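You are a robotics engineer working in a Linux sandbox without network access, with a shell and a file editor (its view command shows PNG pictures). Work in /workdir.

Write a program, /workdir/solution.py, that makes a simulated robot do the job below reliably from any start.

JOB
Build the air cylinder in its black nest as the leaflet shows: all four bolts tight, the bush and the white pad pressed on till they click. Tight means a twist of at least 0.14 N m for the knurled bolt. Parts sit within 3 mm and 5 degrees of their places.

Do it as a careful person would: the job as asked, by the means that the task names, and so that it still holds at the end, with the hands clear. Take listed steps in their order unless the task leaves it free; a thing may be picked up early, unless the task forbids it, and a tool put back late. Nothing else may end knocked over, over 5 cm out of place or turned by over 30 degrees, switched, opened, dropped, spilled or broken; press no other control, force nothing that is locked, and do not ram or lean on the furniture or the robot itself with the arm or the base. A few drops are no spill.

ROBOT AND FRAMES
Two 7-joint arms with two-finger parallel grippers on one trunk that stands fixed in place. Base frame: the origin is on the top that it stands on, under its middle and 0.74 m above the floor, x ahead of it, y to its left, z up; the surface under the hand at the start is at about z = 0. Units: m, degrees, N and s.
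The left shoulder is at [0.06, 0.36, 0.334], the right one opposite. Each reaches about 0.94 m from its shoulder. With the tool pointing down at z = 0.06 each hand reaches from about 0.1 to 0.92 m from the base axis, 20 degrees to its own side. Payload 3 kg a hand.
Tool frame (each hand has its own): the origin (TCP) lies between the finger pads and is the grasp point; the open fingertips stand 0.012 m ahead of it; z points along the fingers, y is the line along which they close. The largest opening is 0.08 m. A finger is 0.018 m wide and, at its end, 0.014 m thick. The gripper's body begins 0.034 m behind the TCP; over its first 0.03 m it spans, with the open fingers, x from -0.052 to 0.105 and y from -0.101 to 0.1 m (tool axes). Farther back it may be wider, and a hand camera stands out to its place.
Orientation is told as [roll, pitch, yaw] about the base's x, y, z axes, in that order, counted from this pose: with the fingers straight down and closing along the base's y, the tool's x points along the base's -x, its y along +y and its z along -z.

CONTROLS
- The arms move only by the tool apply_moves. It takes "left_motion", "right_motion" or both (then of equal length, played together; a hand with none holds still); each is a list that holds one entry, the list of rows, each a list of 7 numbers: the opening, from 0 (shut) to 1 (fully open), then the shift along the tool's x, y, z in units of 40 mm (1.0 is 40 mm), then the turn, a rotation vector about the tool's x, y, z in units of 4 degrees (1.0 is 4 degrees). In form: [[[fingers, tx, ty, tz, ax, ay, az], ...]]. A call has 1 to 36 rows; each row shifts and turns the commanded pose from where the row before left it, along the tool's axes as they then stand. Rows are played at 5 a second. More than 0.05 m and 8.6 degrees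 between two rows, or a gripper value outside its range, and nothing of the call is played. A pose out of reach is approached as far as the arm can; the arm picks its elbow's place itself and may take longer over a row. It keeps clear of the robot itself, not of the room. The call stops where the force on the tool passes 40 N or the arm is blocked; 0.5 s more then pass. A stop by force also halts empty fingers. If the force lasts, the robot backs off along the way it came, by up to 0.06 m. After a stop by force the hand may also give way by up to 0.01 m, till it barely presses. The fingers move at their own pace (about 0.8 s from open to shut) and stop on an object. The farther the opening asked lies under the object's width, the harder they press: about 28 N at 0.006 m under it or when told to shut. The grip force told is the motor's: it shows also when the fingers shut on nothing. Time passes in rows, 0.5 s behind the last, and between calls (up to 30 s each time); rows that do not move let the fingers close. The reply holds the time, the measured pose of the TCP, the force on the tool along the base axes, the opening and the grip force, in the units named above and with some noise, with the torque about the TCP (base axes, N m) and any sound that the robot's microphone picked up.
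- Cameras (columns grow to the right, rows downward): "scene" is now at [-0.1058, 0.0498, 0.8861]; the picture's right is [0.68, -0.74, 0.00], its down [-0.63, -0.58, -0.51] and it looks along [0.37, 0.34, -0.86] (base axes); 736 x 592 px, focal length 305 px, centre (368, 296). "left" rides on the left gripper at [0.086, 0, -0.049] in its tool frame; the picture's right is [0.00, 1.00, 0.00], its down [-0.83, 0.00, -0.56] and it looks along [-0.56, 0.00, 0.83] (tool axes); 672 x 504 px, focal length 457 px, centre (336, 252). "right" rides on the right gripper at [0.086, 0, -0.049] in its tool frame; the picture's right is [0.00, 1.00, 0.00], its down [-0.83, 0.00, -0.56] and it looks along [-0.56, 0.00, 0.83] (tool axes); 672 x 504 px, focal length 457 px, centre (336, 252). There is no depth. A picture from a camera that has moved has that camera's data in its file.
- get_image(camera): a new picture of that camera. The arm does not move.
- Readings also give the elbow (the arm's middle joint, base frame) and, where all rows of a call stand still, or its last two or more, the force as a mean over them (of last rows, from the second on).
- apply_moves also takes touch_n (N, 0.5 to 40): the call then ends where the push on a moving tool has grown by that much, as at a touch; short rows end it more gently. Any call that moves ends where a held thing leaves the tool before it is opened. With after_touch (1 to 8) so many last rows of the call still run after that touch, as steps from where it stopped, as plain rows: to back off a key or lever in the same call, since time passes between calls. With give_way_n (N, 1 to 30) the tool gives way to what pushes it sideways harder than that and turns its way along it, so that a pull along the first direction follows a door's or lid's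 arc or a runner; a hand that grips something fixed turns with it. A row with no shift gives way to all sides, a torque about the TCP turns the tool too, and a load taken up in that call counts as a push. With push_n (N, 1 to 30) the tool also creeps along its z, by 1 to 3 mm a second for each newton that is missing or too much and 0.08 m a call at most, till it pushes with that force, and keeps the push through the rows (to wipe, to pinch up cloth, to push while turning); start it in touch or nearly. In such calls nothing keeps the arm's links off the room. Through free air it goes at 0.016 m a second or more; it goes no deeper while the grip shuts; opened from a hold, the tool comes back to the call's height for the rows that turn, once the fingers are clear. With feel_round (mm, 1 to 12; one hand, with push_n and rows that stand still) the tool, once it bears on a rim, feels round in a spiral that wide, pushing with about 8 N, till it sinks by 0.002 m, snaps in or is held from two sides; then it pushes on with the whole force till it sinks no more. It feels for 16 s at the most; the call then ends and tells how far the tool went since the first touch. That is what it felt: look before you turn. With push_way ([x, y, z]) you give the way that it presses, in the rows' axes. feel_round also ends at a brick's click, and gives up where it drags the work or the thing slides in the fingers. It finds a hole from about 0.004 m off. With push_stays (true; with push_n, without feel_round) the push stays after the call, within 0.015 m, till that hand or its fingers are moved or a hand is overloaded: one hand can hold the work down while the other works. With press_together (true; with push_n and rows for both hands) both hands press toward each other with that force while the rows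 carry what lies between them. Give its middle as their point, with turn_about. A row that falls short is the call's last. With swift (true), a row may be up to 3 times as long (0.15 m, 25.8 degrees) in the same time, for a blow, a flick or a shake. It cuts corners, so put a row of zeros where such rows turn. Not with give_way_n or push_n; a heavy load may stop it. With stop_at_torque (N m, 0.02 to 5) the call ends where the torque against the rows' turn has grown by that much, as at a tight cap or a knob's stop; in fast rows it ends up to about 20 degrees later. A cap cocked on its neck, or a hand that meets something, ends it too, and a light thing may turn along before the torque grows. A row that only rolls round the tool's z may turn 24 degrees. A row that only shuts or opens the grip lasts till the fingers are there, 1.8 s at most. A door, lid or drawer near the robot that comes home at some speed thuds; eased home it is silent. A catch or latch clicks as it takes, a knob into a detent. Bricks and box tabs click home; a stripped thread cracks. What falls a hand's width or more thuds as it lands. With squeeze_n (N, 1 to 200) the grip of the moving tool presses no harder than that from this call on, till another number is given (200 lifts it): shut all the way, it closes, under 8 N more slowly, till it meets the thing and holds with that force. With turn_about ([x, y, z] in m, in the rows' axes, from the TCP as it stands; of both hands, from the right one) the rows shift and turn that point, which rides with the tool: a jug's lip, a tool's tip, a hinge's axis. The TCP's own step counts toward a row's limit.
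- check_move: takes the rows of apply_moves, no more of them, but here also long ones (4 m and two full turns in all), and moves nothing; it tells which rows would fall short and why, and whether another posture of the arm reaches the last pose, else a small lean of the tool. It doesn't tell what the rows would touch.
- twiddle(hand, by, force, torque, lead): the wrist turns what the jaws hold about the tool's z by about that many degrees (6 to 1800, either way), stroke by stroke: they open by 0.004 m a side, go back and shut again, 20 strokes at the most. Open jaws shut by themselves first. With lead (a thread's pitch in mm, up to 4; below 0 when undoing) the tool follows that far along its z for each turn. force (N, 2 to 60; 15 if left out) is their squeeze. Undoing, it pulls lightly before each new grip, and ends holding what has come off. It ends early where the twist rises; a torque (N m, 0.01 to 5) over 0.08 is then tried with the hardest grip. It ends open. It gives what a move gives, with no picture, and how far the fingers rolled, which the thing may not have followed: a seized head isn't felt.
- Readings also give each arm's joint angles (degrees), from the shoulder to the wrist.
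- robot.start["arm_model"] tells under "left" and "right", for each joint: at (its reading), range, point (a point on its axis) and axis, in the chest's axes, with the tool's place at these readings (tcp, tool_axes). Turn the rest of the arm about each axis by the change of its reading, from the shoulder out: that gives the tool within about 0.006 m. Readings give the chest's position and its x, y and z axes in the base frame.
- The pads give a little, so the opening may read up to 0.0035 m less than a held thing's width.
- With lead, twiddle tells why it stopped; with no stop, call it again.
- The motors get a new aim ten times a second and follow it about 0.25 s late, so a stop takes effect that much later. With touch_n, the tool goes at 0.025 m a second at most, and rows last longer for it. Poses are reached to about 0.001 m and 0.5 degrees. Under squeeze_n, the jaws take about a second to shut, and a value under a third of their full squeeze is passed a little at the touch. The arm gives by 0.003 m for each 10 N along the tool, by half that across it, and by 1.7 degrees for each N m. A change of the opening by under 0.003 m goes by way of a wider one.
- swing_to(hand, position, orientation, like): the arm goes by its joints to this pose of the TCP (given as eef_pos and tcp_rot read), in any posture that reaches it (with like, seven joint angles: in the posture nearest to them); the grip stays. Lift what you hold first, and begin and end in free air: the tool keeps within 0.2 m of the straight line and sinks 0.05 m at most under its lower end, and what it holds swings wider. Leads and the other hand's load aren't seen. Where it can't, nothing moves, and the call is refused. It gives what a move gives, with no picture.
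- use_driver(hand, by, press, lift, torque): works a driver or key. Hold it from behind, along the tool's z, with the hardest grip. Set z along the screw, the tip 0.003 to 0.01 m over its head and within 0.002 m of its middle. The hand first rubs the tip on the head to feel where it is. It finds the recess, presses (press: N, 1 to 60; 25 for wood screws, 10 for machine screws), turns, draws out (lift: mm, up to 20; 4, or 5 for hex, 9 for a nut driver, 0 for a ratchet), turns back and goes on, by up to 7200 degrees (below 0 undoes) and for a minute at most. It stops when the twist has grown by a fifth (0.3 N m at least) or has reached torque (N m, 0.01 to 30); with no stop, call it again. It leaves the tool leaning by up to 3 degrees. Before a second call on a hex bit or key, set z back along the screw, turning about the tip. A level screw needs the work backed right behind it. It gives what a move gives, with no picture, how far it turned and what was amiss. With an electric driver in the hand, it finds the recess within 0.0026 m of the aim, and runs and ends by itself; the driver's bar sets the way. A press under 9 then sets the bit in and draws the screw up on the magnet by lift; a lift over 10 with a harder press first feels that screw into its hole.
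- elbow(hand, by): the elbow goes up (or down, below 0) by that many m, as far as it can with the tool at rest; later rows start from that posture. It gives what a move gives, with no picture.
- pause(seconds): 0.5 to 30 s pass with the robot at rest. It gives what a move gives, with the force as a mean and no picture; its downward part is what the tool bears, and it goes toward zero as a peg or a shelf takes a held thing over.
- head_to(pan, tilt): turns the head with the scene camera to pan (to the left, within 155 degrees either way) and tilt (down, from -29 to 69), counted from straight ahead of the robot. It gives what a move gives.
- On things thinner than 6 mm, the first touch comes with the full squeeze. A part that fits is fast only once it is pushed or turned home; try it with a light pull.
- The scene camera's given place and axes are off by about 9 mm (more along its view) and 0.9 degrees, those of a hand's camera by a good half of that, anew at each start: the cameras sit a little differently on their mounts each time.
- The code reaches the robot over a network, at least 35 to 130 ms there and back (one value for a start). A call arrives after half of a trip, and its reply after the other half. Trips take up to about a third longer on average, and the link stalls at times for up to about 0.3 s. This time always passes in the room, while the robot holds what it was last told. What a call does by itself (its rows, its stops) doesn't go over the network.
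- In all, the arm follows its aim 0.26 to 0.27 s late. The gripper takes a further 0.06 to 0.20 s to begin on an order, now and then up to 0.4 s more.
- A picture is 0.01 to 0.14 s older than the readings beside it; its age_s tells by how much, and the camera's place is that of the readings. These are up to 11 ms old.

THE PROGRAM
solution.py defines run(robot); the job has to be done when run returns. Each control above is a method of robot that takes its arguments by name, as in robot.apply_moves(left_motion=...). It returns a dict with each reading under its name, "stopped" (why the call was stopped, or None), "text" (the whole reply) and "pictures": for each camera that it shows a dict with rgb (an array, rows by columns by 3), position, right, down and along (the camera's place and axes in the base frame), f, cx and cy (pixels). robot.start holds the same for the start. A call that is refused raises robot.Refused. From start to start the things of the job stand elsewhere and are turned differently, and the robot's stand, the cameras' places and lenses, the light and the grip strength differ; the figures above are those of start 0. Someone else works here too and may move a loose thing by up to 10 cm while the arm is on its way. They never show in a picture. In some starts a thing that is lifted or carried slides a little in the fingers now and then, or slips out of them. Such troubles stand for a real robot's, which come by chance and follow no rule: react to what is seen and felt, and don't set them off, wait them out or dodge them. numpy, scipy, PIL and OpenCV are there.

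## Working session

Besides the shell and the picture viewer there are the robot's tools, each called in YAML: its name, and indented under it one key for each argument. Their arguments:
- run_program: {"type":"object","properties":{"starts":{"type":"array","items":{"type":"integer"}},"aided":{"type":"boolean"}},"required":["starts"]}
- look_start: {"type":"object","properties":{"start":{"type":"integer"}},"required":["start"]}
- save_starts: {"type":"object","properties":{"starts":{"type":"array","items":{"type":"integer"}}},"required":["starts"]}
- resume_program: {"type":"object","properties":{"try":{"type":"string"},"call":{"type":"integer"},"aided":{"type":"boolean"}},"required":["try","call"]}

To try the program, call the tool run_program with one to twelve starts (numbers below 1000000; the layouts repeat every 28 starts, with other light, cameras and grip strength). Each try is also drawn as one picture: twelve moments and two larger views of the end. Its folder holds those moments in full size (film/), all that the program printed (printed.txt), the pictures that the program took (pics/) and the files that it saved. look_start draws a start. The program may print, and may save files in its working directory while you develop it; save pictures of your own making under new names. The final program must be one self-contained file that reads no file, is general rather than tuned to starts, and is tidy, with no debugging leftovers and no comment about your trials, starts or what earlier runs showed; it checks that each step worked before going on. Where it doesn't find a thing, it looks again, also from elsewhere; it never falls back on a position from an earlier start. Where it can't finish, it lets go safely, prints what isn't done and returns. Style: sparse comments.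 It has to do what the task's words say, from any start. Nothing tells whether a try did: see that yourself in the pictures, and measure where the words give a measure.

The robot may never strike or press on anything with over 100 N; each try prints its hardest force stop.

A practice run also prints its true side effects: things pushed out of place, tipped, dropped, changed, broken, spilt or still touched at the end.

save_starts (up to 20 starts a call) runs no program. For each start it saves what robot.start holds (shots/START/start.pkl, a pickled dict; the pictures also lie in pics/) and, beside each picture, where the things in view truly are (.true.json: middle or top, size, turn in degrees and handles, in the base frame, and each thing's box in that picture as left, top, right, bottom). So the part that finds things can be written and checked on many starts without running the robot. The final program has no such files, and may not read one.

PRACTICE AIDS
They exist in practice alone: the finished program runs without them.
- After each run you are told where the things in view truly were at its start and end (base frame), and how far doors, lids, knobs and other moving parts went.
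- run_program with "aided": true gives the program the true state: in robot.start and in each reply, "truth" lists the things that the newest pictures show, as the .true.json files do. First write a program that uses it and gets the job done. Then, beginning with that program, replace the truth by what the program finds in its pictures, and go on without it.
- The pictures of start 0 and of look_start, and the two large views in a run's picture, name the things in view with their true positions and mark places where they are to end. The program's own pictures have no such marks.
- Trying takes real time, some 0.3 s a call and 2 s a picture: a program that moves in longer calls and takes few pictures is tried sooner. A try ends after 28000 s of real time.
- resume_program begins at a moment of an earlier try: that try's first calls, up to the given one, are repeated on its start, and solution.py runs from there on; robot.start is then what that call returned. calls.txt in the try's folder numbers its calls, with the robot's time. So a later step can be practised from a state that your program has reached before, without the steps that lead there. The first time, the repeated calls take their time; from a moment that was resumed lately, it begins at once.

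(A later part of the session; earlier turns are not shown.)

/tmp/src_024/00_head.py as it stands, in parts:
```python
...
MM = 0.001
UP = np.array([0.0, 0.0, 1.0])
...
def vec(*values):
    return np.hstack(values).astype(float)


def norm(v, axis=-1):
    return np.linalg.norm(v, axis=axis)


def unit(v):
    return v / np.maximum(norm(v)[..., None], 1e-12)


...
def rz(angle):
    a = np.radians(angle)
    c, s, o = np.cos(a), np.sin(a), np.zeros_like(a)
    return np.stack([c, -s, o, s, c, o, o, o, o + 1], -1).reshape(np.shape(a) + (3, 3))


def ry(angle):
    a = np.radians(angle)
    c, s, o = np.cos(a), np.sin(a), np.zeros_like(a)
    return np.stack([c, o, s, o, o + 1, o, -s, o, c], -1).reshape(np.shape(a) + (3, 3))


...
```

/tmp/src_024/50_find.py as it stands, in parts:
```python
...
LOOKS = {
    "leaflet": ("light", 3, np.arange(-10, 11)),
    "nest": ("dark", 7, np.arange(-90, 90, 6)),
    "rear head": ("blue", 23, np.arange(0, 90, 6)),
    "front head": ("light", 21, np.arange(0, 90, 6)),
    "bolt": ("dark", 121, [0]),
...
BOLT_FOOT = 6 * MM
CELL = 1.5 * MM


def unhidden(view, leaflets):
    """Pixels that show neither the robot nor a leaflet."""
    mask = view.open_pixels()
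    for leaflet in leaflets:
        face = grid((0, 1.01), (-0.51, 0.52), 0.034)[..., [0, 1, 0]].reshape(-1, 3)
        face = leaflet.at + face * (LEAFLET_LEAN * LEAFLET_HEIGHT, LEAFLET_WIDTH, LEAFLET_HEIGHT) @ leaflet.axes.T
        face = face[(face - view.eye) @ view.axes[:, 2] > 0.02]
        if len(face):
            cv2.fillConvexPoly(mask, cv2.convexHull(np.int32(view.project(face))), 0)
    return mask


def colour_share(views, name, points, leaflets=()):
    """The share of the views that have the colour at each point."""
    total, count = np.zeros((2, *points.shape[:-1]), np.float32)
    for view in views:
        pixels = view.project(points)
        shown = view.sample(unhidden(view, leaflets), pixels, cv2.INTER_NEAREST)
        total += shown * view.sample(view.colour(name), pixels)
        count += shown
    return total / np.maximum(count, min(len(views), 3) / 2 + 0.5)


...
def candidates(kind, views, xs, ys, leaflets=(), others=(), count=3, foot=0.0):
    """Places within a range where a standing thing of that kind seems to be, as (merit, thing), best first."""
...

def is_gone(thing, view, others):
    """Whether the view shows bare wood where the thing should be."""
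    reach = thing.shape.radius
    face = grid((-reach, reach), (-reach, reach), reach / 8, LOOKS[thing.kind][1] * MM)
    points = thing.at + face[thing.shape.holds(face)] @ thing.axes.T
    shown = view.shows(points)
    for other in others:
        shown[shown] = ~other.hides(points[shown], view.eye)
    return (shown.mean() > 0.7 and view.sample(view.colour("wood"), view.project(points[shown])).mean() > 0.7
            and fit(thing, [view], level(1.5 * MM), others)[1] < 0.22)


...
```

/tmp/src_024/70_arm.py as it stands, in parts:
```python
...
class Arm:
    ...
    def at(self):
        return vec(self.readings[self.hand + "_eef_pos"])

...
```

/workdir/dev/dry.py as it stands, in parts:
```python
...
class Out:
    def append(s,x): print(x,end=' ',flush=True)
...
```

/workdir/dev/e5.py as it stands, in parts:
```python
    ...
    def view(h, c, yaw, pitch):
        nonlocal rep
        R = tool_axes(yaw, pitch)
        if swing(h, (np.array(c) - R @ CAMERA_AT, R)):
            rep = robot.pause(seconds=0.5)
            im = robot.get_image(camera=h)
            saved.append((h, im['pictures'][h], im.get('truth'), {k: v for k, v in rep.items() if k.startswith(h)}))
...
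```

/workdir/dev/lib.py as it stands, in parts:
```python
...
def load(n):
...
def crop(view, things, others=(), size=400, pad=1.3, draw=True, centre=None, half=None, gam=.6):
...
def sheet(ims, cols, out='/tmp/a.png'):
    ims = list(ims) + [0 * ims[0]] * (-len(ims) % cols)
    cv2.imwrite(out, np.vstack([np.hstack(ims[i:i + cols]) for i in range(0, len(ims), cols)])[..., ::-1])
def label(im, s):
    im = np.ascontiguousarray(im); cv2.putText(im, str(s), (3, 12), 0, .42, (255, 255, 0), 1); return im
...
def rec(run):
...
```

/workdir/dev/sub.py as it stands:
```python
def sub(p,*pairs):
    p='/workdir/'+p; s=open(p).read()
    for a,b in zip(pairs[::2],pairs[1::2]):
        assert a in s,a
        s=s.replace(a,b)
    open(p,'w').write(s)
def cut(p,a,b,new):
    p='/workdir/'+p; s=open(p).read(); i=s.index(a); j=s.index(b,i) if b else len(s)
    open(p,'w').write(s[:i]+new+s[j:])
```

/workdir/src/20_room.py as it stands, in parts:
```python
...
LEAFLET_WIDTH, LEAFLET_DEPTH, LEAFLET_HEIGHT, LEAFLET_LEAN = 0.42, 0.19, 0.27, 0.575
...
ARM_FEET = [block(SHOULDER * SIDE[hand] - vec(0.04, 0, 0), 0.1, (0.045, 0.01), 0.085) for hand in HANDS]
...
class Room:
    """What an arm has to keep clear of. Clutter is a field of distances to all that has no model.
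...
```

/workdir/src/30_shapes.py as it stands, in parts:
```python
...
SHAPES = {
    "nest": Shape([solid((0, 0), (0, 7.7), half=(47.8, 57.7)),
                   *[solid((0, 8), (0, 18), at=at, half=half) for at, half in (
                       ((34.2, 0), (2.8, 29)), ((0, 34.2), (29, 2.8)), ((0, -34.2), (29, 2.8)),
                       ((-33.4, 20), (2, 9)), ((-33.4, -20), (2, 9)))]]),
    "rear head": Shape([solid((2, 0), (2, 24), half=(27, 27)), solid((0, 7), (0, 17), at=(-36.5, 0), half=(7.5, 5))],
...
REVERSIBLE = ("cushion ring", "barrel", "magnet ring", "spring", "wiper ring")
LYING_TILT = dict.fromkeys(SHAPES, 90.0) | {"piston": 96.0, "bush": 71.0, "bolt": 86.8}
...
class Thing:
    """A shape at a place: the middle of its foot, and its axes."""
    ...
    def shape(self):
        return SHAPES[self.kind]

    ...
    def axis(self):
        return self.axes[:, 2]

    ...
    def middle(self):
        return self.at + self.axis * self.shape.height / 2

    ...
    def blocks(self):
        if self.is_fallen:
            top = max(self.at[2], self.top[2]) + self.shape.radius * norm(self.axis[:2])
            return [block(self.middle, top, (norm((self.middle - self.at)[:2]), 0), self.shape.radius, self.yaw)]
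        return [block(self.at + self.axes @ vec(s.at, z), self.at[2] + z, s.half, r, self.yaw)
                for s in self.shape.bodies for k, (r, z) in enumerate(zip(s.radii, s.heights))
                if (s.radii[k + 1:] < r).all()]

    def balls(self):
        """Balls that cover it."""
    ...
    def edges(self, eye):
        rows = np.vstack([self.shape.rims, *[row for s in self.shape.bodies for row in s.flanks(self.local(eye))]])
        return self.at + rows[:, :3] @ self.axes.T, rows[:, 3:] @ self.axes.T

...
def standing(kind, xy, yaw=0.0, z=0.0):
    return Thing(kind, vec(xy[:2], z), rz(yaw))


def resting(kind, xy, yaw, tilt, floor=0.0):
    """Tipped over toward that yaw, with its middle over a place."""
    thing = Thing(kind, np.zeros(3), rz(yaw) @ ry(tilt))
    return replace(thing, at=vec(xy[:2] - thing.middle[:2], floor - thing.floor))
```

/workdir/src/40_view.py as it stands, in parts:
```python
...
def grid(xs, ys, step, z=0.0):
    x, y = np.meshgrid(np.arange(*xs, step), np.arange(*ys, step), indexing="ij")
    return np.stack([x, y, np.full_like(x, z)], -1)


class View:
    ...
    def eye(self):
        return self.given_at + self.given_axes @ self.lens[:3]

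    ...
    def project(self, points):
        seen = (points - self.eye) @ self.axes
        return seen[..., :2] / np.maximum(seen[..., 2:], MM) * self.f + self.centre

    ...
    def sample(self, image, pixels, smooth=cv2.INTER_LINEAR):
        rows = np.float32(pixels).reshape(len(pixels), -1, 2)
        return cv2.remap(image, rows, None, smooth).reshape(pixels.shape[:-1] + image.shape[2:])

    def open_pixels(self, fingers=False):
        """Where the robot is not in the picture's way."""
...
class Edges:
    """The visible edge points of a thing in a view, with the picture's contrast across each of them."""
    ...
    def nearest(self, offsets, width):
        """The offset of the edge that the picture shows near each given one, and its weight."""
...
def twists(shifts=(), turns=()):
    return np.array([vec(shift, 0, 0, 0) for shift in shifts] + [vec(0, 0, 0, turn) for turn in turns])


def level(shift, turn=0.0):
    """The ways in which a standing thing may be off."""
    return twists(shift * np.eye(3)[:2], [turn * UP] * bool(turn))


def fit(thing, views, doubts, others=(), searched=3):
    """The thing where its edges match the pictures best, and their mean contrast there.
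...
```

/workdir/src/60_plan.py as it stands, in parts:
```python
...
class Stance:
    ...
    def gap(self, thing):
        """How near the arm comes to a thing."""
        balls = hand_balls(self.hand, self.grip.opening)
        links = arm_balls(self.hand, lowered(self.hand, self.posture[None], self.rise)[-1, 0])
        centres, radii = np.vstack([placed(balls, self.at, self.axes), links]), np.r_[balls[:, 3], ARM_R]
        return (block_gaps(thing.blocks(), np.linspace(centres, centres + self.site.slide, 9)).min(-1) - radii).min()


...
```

```bash
cd /workdir; cat > /tmp/ed.py <<'E'
exec(open('/workdir/dev/sub.py').read())
sub('src/50_find.py','''def unhidden(view, leaflets):
    """Pixels that show neither the robot nor a leaflet."""
    mask = view.open_pixels()
    for leaflet in leaflets:
        face = grid((0, 1.01), (-0.51, 0.52), 0.034)[..., [0, 1, 0]].reshape(-1, 3)
        face = leaflet.at + face * (LEAFLET_LEAN * LEAFLET_HEIGHT, LEAFLET_WIDTH, LEAFLET_HEIGHT) @ leaflet.axes.T
        face = face[(face - view.eye) @ view.axes[:, 2] > 0.02]
        if len(face):
            cv2.fillConvexPoly(mask, cv2.convexHull(np.int32(view.project(face))), 0)
    return mask


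def colour_share(views, name, points, leaflets=()):''','''def unhidden(view, ignored):
    """Pixels that show neither the robot nor one of some things."""
    mask = view.open_pixels()
    for thing in ignored:
        points = thing.balls()[:, :3]
        points += 3 * MM * unit(points - thing.middle)
        if thing.kind == "leaflet":
            face = grid((0, 1.01), (-0.51, 0.52), 0.034)[..., [0, 1, 0]].reshape(-1, 3)
            points = thing.at + face * (LEAFLET_LEAN * LEAFLET_HEIGHT, LEAFLET_WIDTH, LEAFLET_HEIGHT) @ thing.axes.T
        points = points[(points - view.eye) @ view.axes[:, 2] > 0.02]
        if len(points):
            cv2.fillConvexPoly(mask, cv2.convexHull(np.int32(view.project(points))), 0)
    return mask


def colour_share(views, name, points, ignored=()):''','shown = view.sample(unhidden(view, leaflets), pixels','shown = view.sample(unhidden(view, ignored), pixels',
'''def is_gone(''','''def best_covers(share, origin, body, anchors, axes, count):
    """Of all pairs of a place and axes, those in which the most points of a body have the colour; well apart."""
    cells = np.float32((anchors - origin)[:, None, None] + (body @ axes.swapaxes(1, 2))) / COARSE
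    merit = ndimage.map_coordinates(share, np.moveaxis(cells, -1, 0), order=0).mean(-1)
    merit[cells[..., 2].min(-1) < -1] = 0
    for _ in range(count):
        i, j = np.unravel_index(merit.argmax(), merit.shape)
        if merit[i, j] > 0.15:
            yield anchors[i], axes[j]
        merit[:, (axes * axes[j]).sum((1, 2)) > 2.8] = 0


def fallen_candidates(kind, views, xs, ys, room, others):
    """Poses in which a part of that kind seems to lie on the table, or in any way on other things."""
    colour, part = LOOKS[kind][0], standing(kind, (0, 0))
    points = grid(xs, ys, COARSE)[:, :, None] + np.arange(0, 0.17, COARSE)[:, None] * UP
    alike = [other for other in others if other.kind in LOOKS and LOOKS[other.kind][0] == colour]
    share = ndimage.gaussian_filter(colour_share(views, colour, points, [*room.leaflets, *alike]) ** 2, 0.8)
    thickest = {"bolt": 0.114 * UP, "piston": 0.007 * UP}.get(kind, part.middle)
    body = part.balls()[np.linspace(0, len(part.balls()) - 1, 30).astype(int), :3] - thickest
    lumps = ndimage.gaussian_filter(share, 0.4 * part.shape.radius / COARSE)
    lumps[lumps < 0.12] = 0
    if lumps.any():
        lumps[lumps > 0] *= room.gap(points[lumps > 0, None], 0) > 0
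    pace = np.degrees(6 * MM / norm(body).max())
    yaws = rz(np.arange(0, 360, pace / 2))
    rests = {LYING_TILT[kind]} | {180.0, 90.0} if part.is_low and kind not in REVERSIBLE else {LYING_TILT[kind]}
    for tilt in (*rests, None):
        near, peaks = np.array(list(itertools.product(np.linspace(-0.5, 0.5, 5), repeat=3))), lumps.copy()
        if tilt:
            height = resting(kind, (0, 0), 0, tilt).at[2] + thickest @ ry(tilt)[2]
            peaks[np.abs(points[..., 2] - height) > COARSE / 2] = 0
            near, axes = grid((-0.6, 0.7), (-0.6, 0.7), 0.12).reshape(-1, 3), yaws @ ry(tilt)
        else:
            axes = (yaws[::2, None] @ ry(np.linspace(0, 180, int(180 / pace) + 2))).reshape(-1, 3, 3)
        for _ in range(3):
            if peaks.max() < max(0.4 * lumps.max(), 0.12):
                break
            peak = points[np.unravel_index(peaks.argmax(), peaks.shape)]
            peaks[norm(points[:, :, 0, :2] - peak[:2]) < 2 * part.shape.radius] = 0
            anchors = vec(peak[:2], height if tilt else peak[2]) + near * part.shape.radius
            for anchor, turn in best_covers(share, points[0, 0, 0], body, anchors, axes, 4):
                doubts = level(4 * MM, 1.5 * pace)
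                if not tilt:
                    doubts = np.vstack([twists(3 * MM * np.eye(3)), twists((), 1.2 * pace * turn.T[:2 + part.shape.is_square])])
                guess = Thing(kind, anchor - turn @ thickest, turn)
                yield fit(guess, views, doubts, others, searched=5)[0], 1.0 if tilt else 0.8


def evidence(thing, views, others):
    """How much speaks for a pose, and the mean contrast of its edges."""
    seen = [Edges(thing, view, others) for view in views]
    contrast = np.sqrt(np.hstack([0, *[edges.nearest(np.zeros(len(edges.points)), 1.0)[1] for edges in seen]]))
    return (contrast - 0.2).sum(), contrast.mean()


def is_gone(''','CELL = 1.5 * MM','CELL, COARSE = 1.5 * MM, 2.5 * MM')
E
python /tmp/ed.py; cat > dev/srch.py <<'E'
# offline test of the search on recorded cases: srch.py glob [kind] [part/of]
exec(open('/workdir/dev/lib.py').read())
import os
def cases(pat):
    for d in sorted(glob.glob('/workdir/runs/'+pat)):
        if not os.path.exists(d+'/rec.pkl'): continue
        f=open(d+'/rec.pkl','rb'); S=[]
        while True:
            try: a=pickle.load(f)
            except Exception: break
            if a[0]=='search' and not any(b[5]['name']==a[5]['name'] and norm(vec(b[5]['centre'])-a[5]['centre'])<.012 and abs(b[5]['tilt']-a[5]['tilt'])<5 for b in S): S.append(a)
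        if S:
            V=rec(os.path.basename(d))[0]
            for a in S: yield os.path.basename(d),V,a
if __name__=='__main__':
  ims=[]; i0,n0=map(int,(sys.argv[3] if len(sys.argv)>3 else '0/1').split('/'))
  for i,(d,V,a) in enumerate(cases(sys.argv[1])):
    p=Thing(*a[1]); ref=Thing(*a[4]); tr=a[5]; others=[Thing(*o) for o in a[3]]; b=a[7]['base']; kind=p.kind
    if len(sys.argv)>2 and sys.argv[2] not in kind or i%n0!=i0: continue
    room=Room(b[0],b[1],tuple(Thing(*l) for l in b[2]),blocks=[x for o in others for x in o.blocks()]+ARM_FEET,clutter=np.float32(b[3]))
    views=[V[i] for i in a[2][:3]]; t0=time.time(); xs,ys=p.middle[:2,None]+(-.22,.22)
    C=[(t,1.) for _,t in candidates(kind,views,xs,ys,room.leaflets,others,3,BOLT_FOOT*(kind=='bolt'))]+list(fallen_candidates(kind,views,xs,ys,room,others))
    E=sorted([(e[0]*w,e[1],w,t) for t,w in C for e in [evidence(t,views,others)]],key=lambda x:-x[0])
    ang=lambda t:np.degrees(np.arccos(np.clip(abs(t.axis@ref.axis) if kind in REVERSIBLE else t.axis@ref.axis,-1,1)))
    good=lambda t:norm(t.middle-ref.middle)<.004 and ang(t)<9
    f=lambda e:'-' if not e else '%.0f c%.2f%s t%.0f d%.0f a%.0f'%(e[0],e[1],'F'*(e[2]<1),e[3].tilt,norm(e[3].middle-ref.middle)*1000,ang(e[3]))
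    print(d[4:],a[2][0],kind,'tilt',tr['tilt'],'z%.0f'%(tr['centre'][2]*1000),'ref %.0f c%.2f'%evidence(ref,views,others),'OK ' if E and good(E[0][3]) else 'BAD',f(E and E[0]),'| wrong',f(next((e for e in E if not good(e[3])),None)),'| far',f(next((e for e in E if norm(e[3].middle-ref.middle)>.03),None)),len(C),'%.0fs'%(time.time()-t0),flush=True)
    if not(E and good(E[0][3])): ims+=[label(crop(v,[E[0][3] if E else ref],others,260,1.6,centre=ref.middle),f'{d[9:]} {v.id}') for v in (views*3)[:3]]
  if ims: sheet(ims[:24],6,f'/tmp/s{i0}.png')
E
export OMP_NUM_THREADS=1 OPENBLAS_NUM_THREADS=1; python dev/srch.py '024*' '' 0/2 > /tmp/d1.txt 2>&1 & python dev/srch.py '024*' '' 1/2 > /tmp/d2.txt 2>&1; wait; cat /tmp/d1.txt /tmp/d2.txt | sort -k3,4
```

```text
start145 289 barrel tilt 90 z19 ref 153 c0.46 OK  152 c0.46 t90 d0 a0 | wrong -3 c0.19F t86 d12 a24 | far -72 c0.05 t0 d106 a90 15 4s
start149 210 barrel tilt 0 z35 ref 189 c0.45 OK  189 c0.45 t0 d0 a0 | wrong -9 c0.18 t90 d151 a90 | far -9 c0.18 t90 d151 a90 11 3s
start158 166 barrel tilt 90 z19 ref 157 c0.46 OK  157 c0.46 t90 d0 a0 | wrong 28 c0.26F t90 d9 a2 | far -17 c0.16 t0 d217 a90 19 5s
start166 209 barrel tilt 0 z35 ref 208 c0.47 OK  208 c0.47 t0 d0 a0 | wrong 1 c0.20F t1 d18 a1 | far -23 c0.16F t173 d36 a7 5 2s
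start166 939 bolt tilt 2 z67 ref 85 c0.46 OK  82 c0.49F t2 d2 a2 | wrong 9 c0.26F t124 d150 a124 | far 9 c0.26F t124 d150 a124 12 5s
start166 431 bush tilt 90 z12 ref 114 c0.43 OK  114 c0.43 t90 d0 a0 | wrong 49 c0.29 t90 d4 a179 | far -1 c0.20 t0 d191 a90 43 5s
start166 470 bush tilt 71 z10 ref 97 c0.39 OK  105 c0.40 t71 d1 a0 | wrong 13 c0.23 t90 d4 a19 | far -20 c0.16 t0 d179 a71 43 4s
start166 635 bush tilt 71 z10 ref 111 c0.42 OK  121 c0.44 t71 d1 a1 | wrong 13 c0.22 t180 d1 a109 | far -2 c0.14 t180 d120 a109 51 5s
start145 193 cushion ring tilt 0 z37 ref 127 c0.49 OK  107 c0.51F t179 d1 a1 | wrong 82 c0.44F t9 d1 a9 | far - 8 2s
start148 157 cushion ring tilt 0 z5 ref 96 c0.42 OK  96 c0.42 t0 d0 a0 | wrong 37 c0.31F t28 d4 a28 | far - 9 2s
start153 136 cushion ring tilt 9 z29 ref 104 c0.44 BAD 41 c0.33F t33 d3 a27 | wrong 41 c0.33F t33 d3 a27 | far - 4 2s
start153 161 cushion ring tilt 0 z27 ref 97 c0.45 BAD 38 c0.33F t142 d1 a38 | wrong 38 c0.33F t142 d1 a38 | far - 4 2s
start158 127 cushion ring tilt 90 z13 ref 59 c0.42 OK  58 c0.41 t90 d0 a1 | wrong 53 c0.44F t84 d2 a9 | far 11 c0.25F t90 d39 a1 13 2s
start149 489 front head tilt 0 z11 ref 387 c0.55 OK  387 c0.55 t0 d0 a0 | wrong 177 c0.34 t180 d0 a180 | far -27 c0.16 t0 d71 a0 14 5s
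start145 500 pad tilt 0 z11 ref 99 c0.53 OK  100 c0.54 t0 d1 a0 | wrong 55 c0.45F t10 d2 a10 | far 8 c0.24 t0 d166 a0 18 3s
start166 1305 pad tilt 10 z56 ref -0 c0.00 BAD 14 c0.26 t90 d81 a96 | wrong 14 c0.26 t90 d81 a96 | far 14 c0.26 t90 d81 a96 35 4s
start145 447 piston tilt 96 z11 ref 136 c0.45 BAD 6 c0.21F t17 d60 a79 | wrong 6 c0.21F t17 d60 a79 | far 6 c0.21F t17 d60 a79 24 8s
start145 489 piston tilt 96 z11 ref 167 c0.46 BAD 74 c0.31 t96 d5 a0 | wrong 74 c0.31 t96 d5 a0 | far 6 c0.21F t13 d61 a90 23 7s
start149 282 piston tilt 0 z56 ref 166 c0.51 OK  166 c0.51 t0 d0 a0 | wrong 101 c0.42F t5 d5 a5 | far 26 c0.24 t96 d65 a96 15 4s
start158 280 piston tilt 96 z11 ref 134 c0.51 BAD 51 c0.32 t96 d8 a0 | wrong 51 c0.32 t96 d8 a0 | far 17 c0.24 t96 d79 a126 22 5s
start140 93 rear head tilt 0 z12 ref 398 c0.44 OK  398 c0.44 t0 d0 a0 | wrong 85 c0.44 t180 d0 a180 | far - 13 6s
start145 101 rear head tilt 0 z12 ref 424 c0.45 OK  411 c0.45 t0 d0 a0 | wrong 82 c0.44 t180 d0 a180 | far - 13 6s
start149 100 rear head tilt 0 z12 ref 327 c0.40 OK  327 c0.40 t0 d0 a0 | wrong 184 c0.34F t11 d6 a11 | far - 13 5s
start162 91 rear head tilt 90 z29 ref 321 c0.46 BAD 123 c0.46 t90 d0 a180 | wrong 123 c0.46 t90 d0 a180 | far - 13 5s
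start149 422 spring tilt 0 z20 ref 49 c0.45 OK  50 c0.46 t0 d1 a0 | wrong -17 c0.12 t90 d13 a90 | far - 13 2s
start147 807 wiper ring tilt 0 z5 ref 66 c0.37 OK  66 c0.37 t0 d1 a0 | wrong 10 c0.23F t89 d1 a89 | far - 9 2s
start166 1250 wiper ring tilt 0 z37 ref -0 c0.00 BAD - | wrong - | far - 0 1s
```

```bash
cd /workdir; cat > /tmp/ed.py <<'E'
exec(open('/workdir/dev/sub.py').read())
cut('src/50_find.py','def best_covers','def evidence','''class Haze:
    """How much of a kind's colour the views have at each point of the space over a part of the table."""

    def __init__(self, kind, views, xs, ys, room, others):
        self.part, colour = standing(kind, (0, 0)), LOOKS[kind][0]
        self.thickest = {"bolt": 0.114 * UP, "piston": 0.007 * UP}.get(kind, self.part.middle)
        self.points = grid(xs, ys, COARSE)[:, :, None] + np.arange(0, 0.17, COARSE)[:, None] * UP
        alike = [other for other in others if other.kind in LOOKS and LOOKS[other.kind][0] == colour]
        self.share = ndimage.gaussian_filter(colour_share(views, colour, self.points, [*room.leaflets, *alike]) ** 2, 0.8)
        self.lumps = ndimage.gaussian_filter(self.share, 0.4 * self.part.shape.radius / COARSE)
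        dense = self.lumps >= min(0.12, self.lumps.max())
        self.lumps[dense] *= room.gap(self.points[dense, None], 0) > 0

    def peaks(self, height=None):
        lumps = self.lumps * (np.abs(self.points[..., 2] - height) <= COARSE / 2 if height else 1)
        for _ in range(3):
            if lumps.max() > max(0.4 * self.lumps.max(), 0.12):
                peak = self.points[np.unravel_index(lumps.argmax(), lumps.shape)]
                lumps[norm(self.points[:, :, 0, :2] - peak[:2]) < 2 * self.part.shape.radius] = 0
                yield vec(peak[:2], height or peak[2])

    def poses(self, axes, height=None):
        """Poses with some of those axes, well apart, in which most of the part lies in its colour."""
        body = self.part.balls()[:, :3] - self.thickest
        body = body[np.linspace(0, len(body) - 1, 30).astype(int)] @ axes.swapaxes(1, 2)
        steps = np.linspace(-0.6, 0.6, 11 if height else 5) * self.part.shape.radius
        for peak in self.peaks(height):
            anchors = peak + np.array(list(itertools.product(steps, steps, [0] if height else steps)))
            cells = np.float32((anchors - self.points[0, 0, 0])[:, None, None] + body) / COARSE
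            merit = ndimage.map_coordinates(self.share, np.moveaxis(cells, -1, 0), order=0).mean(-1)
            merit[cells[..., 2].min(-1) < -1] = 0
            enough = max(0.7 * merit.max(), 0.15)
            for _ in range(9):
                i, j = np.unravel_index(merit.argmax(), merit.shape)
                if merit[i, j] > enough:
                    yield Thing(self.part.kind, anchors[i] - axes[j] @ self.thickest, axes[j])
                merit[:, axes[:, :, 2] @ axes[j, :, 2] > 0.9] = 0


def fallen_candidates(kind, views, xs, ys, room, others):
    """Poses in which a part seems to lie on the table, or to stand or lean on other things; each with a weight."""
    haze, shape = Haze(kind, views, xs, ys, room, others), SHAPES[kind]
    pace = np.degrees(6 * MM / norm(haze.part.balls()[:, :3] - haze.thickest).max())
    yaws = rz(np.arange(0, 360, pace / 2))
    spins = rz(np.arange(0, 360 if kind == "rear head" else 1, 90))
    for tilt in {LYING_TILT[kind], *([90.0, 180.0] if haze.part.is_low and kind not in REVERSIBLE else [])}:
        for pose in haze.poses(yaws @ ry(tilt), resting(kind, (0, 0), 0, tilt).at[2] + haze.thickest @ ry(tilt)[2]):
            doubts = twists(rz(pose.yaw).T[:2] * [[4 * MM + 0.05 * shape.height], [4 * MM]], [1.5 * pace * UP])
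            yield from ((fit(replace(pose, axes=pose.axes @ spin), views, doubts, others)[0], 1.0) for spin in spins)
    for pose in haze.poses(yaws):
        doubts = twists(MM * np.diag([4, 4, 10]), [pace * UP] * shape.is_square)
        yield from ((fit(replace(pose, axes=pose.axes @ spin), views, doubts, others, 4)[0], 0.9) for spin in spins)
    for pose in haze.poses((yaws[::2, None] @ ry(np.linspace(0, 180, int(180 / pace) + 2))).reshape(-1, 3, 3)):
        doubts = twists(4 * MM * np.eye(3), 1.2 * pace * pose.axes.T[:2 + shape.is_square])
        yield fit(fit(pose, views, doubts, others, 5)[0], views, doubts / 2, others, 5)[0], 0.8


''')
E
python /tmp/ed.py; python - <<'E'
exec(open('/workdir/dev/sub.py').read())
sub('dev/srch.py','a[2][:3]]','a[2][-3:]]','p.middle[:2,None]+(-.22,.22)','(p if len(a[2])<4 else ref).middle[:2,None]+(-.22,.22)')
E
export OMP_NUM_THREADS=1 OPENBLAS_NUM_THREADS=1; python dev/srch.py '024*' '' 0/2 > /tmp/d1.txt 2>&1 & python dev/srch.py '024*' '' 1/2 > /tmp/d2.txt 2>&1; wait; cat /tmp/d1.txt /tmp/d2.txt | sort -k3,4
```

```text
start145 289 barrel tilt 90 z19 ref 153 c0.46 OK  153 c0.46 t90 d0 a0 | wrong 24 c0.24 t90 d23 a90 | far -53 c0.11 t90 d38 a17 31 9s
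start149 210 barrel tilt 0 z35 ref 189 c0.45 OK  189 c0.45 t0 d0 a0 | wrong 7 c0.22 t90 d142 a90 | far 7 c0.22 t90 d142 a90 20 5s
start158 166 barrel tilt 90 z19 ref 157 c0.46 OK  127 c0.47F t90 d0 a0 | wrong 74 c0.36F t88 d4 a3 | far -17 c0.16 t0 d217 a90 40 13s
start166 209 barrel tilt 0 z35 ref 208 c0.47 OK  208 c0.47 t0 d0 a0 | wrong 4 c0.21F t155 d29 a25 | far -14 c0.18F t6 d39 a6 11 6s
start166 939 bolt tilt 2 z67 ref 85 c0.46 OK  82 c0.49F t2 d2 a2 | wrong 22 c0.26F t43 d42 a43 | far 22 c0.26F t43 d42 a43 10 6s
start166 431 bush tilt 90 z12 ref 114 c0.43 OK  114 c0.43 t90 d0 a0 | wrong 48 c0.29 t90 d4 a179 | far 1 c0.20F t85 d196 a38 83 13s
start166 470 bush tilt 71 z10 ref 91 c0.38 OK  94 c0.38 t71 d1 a0 | wrong 23 c0.25 t90 d4 a161 | far -39 c0.06F t73 d199 a3 40 9s
start166 635 bush tilt 71 z10 ref 111 c0.42 OK  121 c0.44 t71 d1 a1 | wrong 12 c0.22 t71 d2 a20 | far -2 c0.14 t180 d120 a109 90 12s
start145 193 cushion ring tilt 0 z37 ref 127 c0.49 OK  120 c0.51F t0 d1 a0 | wrong 49 c0.35F t30 d1 a30 | far - 19 5s
start148 157 cushion ring tilt 0 z5 ref 96 c0.42 OK  96 c0.42 t0 d0 a0 | wrong 74 c0.41F t171 d1 a9 | far - 20 4s
start153 136 cushion ring tilt 9 z29 ref 104 c0.44 OK  85 c0.44F t166 d0 a5 | wrong 80 c0.40F t0 d1 a9 | far - 10 4s
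start153 161 cushion ring tilt 0 z27 ref 85 c0.43 OK  92 c0.49F t175 d1 a5 | wrong 63 c0.39F t25 d2 a25 | far - 10 4s
start158 127 cushion ring tilt 90 z13 ref 59 c0.42 OK  58 c0.41 t90 d0 a1 | wrong 50 c0.43F t96 d3 a9 | far 14 c0.26F t87 d37 a4 30 5s
start149 489 front head tilt 0 z11 ref 387 c0.55 OK  387 c0.55 t0 d0 a0 | wrong 169 c0.33 t180 d0 a180 | far -27 c0.16 t0 d71 a0 22 11s
start145 500 pad tilt 0 z11 ref 99 c0.53 OK  100 c0.54 t0 d1 a0 | wrong 62 c0.46F t15 d3 a15 | far 8 c0.24 t0 d166 a0 29 6s
start166 1305 pad tilt 10 z56 ref -0 c0.00 BAD 13 c0.25 t90 d82 a95 | wrong 13 c0.25 t90 d82 a95 | far 13 c0.25 t90 d82 a95 52 8s
start145 447 piston tilt 96 z11 ref 149 c0.43 OK  151 c0.43 t96 d0 a0 | wrong 23 c0.25F t46 d42 a53 | far 23 c0.25F t46 d42 a53 30 12s
start145 489 piston tilt 96 z11 ref 167 c0.46 OK  167 c0.46 t96 d0 a0 | wrong 66 c0.30 t96 d6 a1 | far 12 c0.22F t24 d61 a85 24 10s
start149 282 piston tilt 0 z56 ref 166 c0.51 OK  166 c0.51 t0 d0 a0 | wrong 33 c0.25 t96 d65 a96 | far 33 c0.25 t96 d65 a96 16 4s
start158 280 piston tilt 96 z11 ref 134 c0.51 OK  135 c0.51 t96 d0 a0 | wrong 14 c0.24F t20 d57 a76 | far 14 c0.24F t20 d57 a76 15 5s
start140 93 rear head tilt 0 z12 ref 398 c0.44 OK  398 c0.44 t0 d0 a0 | wrong 86 c0.44 t180 d0 a180 | far - 54 20s
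start145 101 rear head tilt 0 z12 ref 424 c0.45 OK  411 c0.45 t0 d0 a0 | wrong 67 c0.44F t179 d0 a179 | far - 54 23s
start149 100 rear head tilt 0 z12 ref 327 c0.40 OK  337 c0.45F t0 d3 a0 | wrong 58 c0.34 t180 d2 a180 | far - 54 21s
start162 91 rear head tilt 90 z29 ref 321 c0.46 BAD 145 c0.54 t90 d0 a180 | wrong 145 c0.54 t90 d0 a180 | far -14 c0.16F t89 d32 a170 54 23s
start149 422 spring tilt 0 z20 ref 49 c0.45 OK  50 c0.46 t0 d1 a0 | wrong 13 c0.27F t166 d4 a14 | far - 28 3s
start147 807 wiper ring tilt 0 z5 ref 66 c0.37 OK  66 c0.37 t0 d1 a0 | wrong 17 c0.25F t90 d1 a90 | far - 20 4s
start166 1250 wiper ring tilt 0 z37 ref -0 c0.00 BAD - | wrong - | far - 0 0s
```

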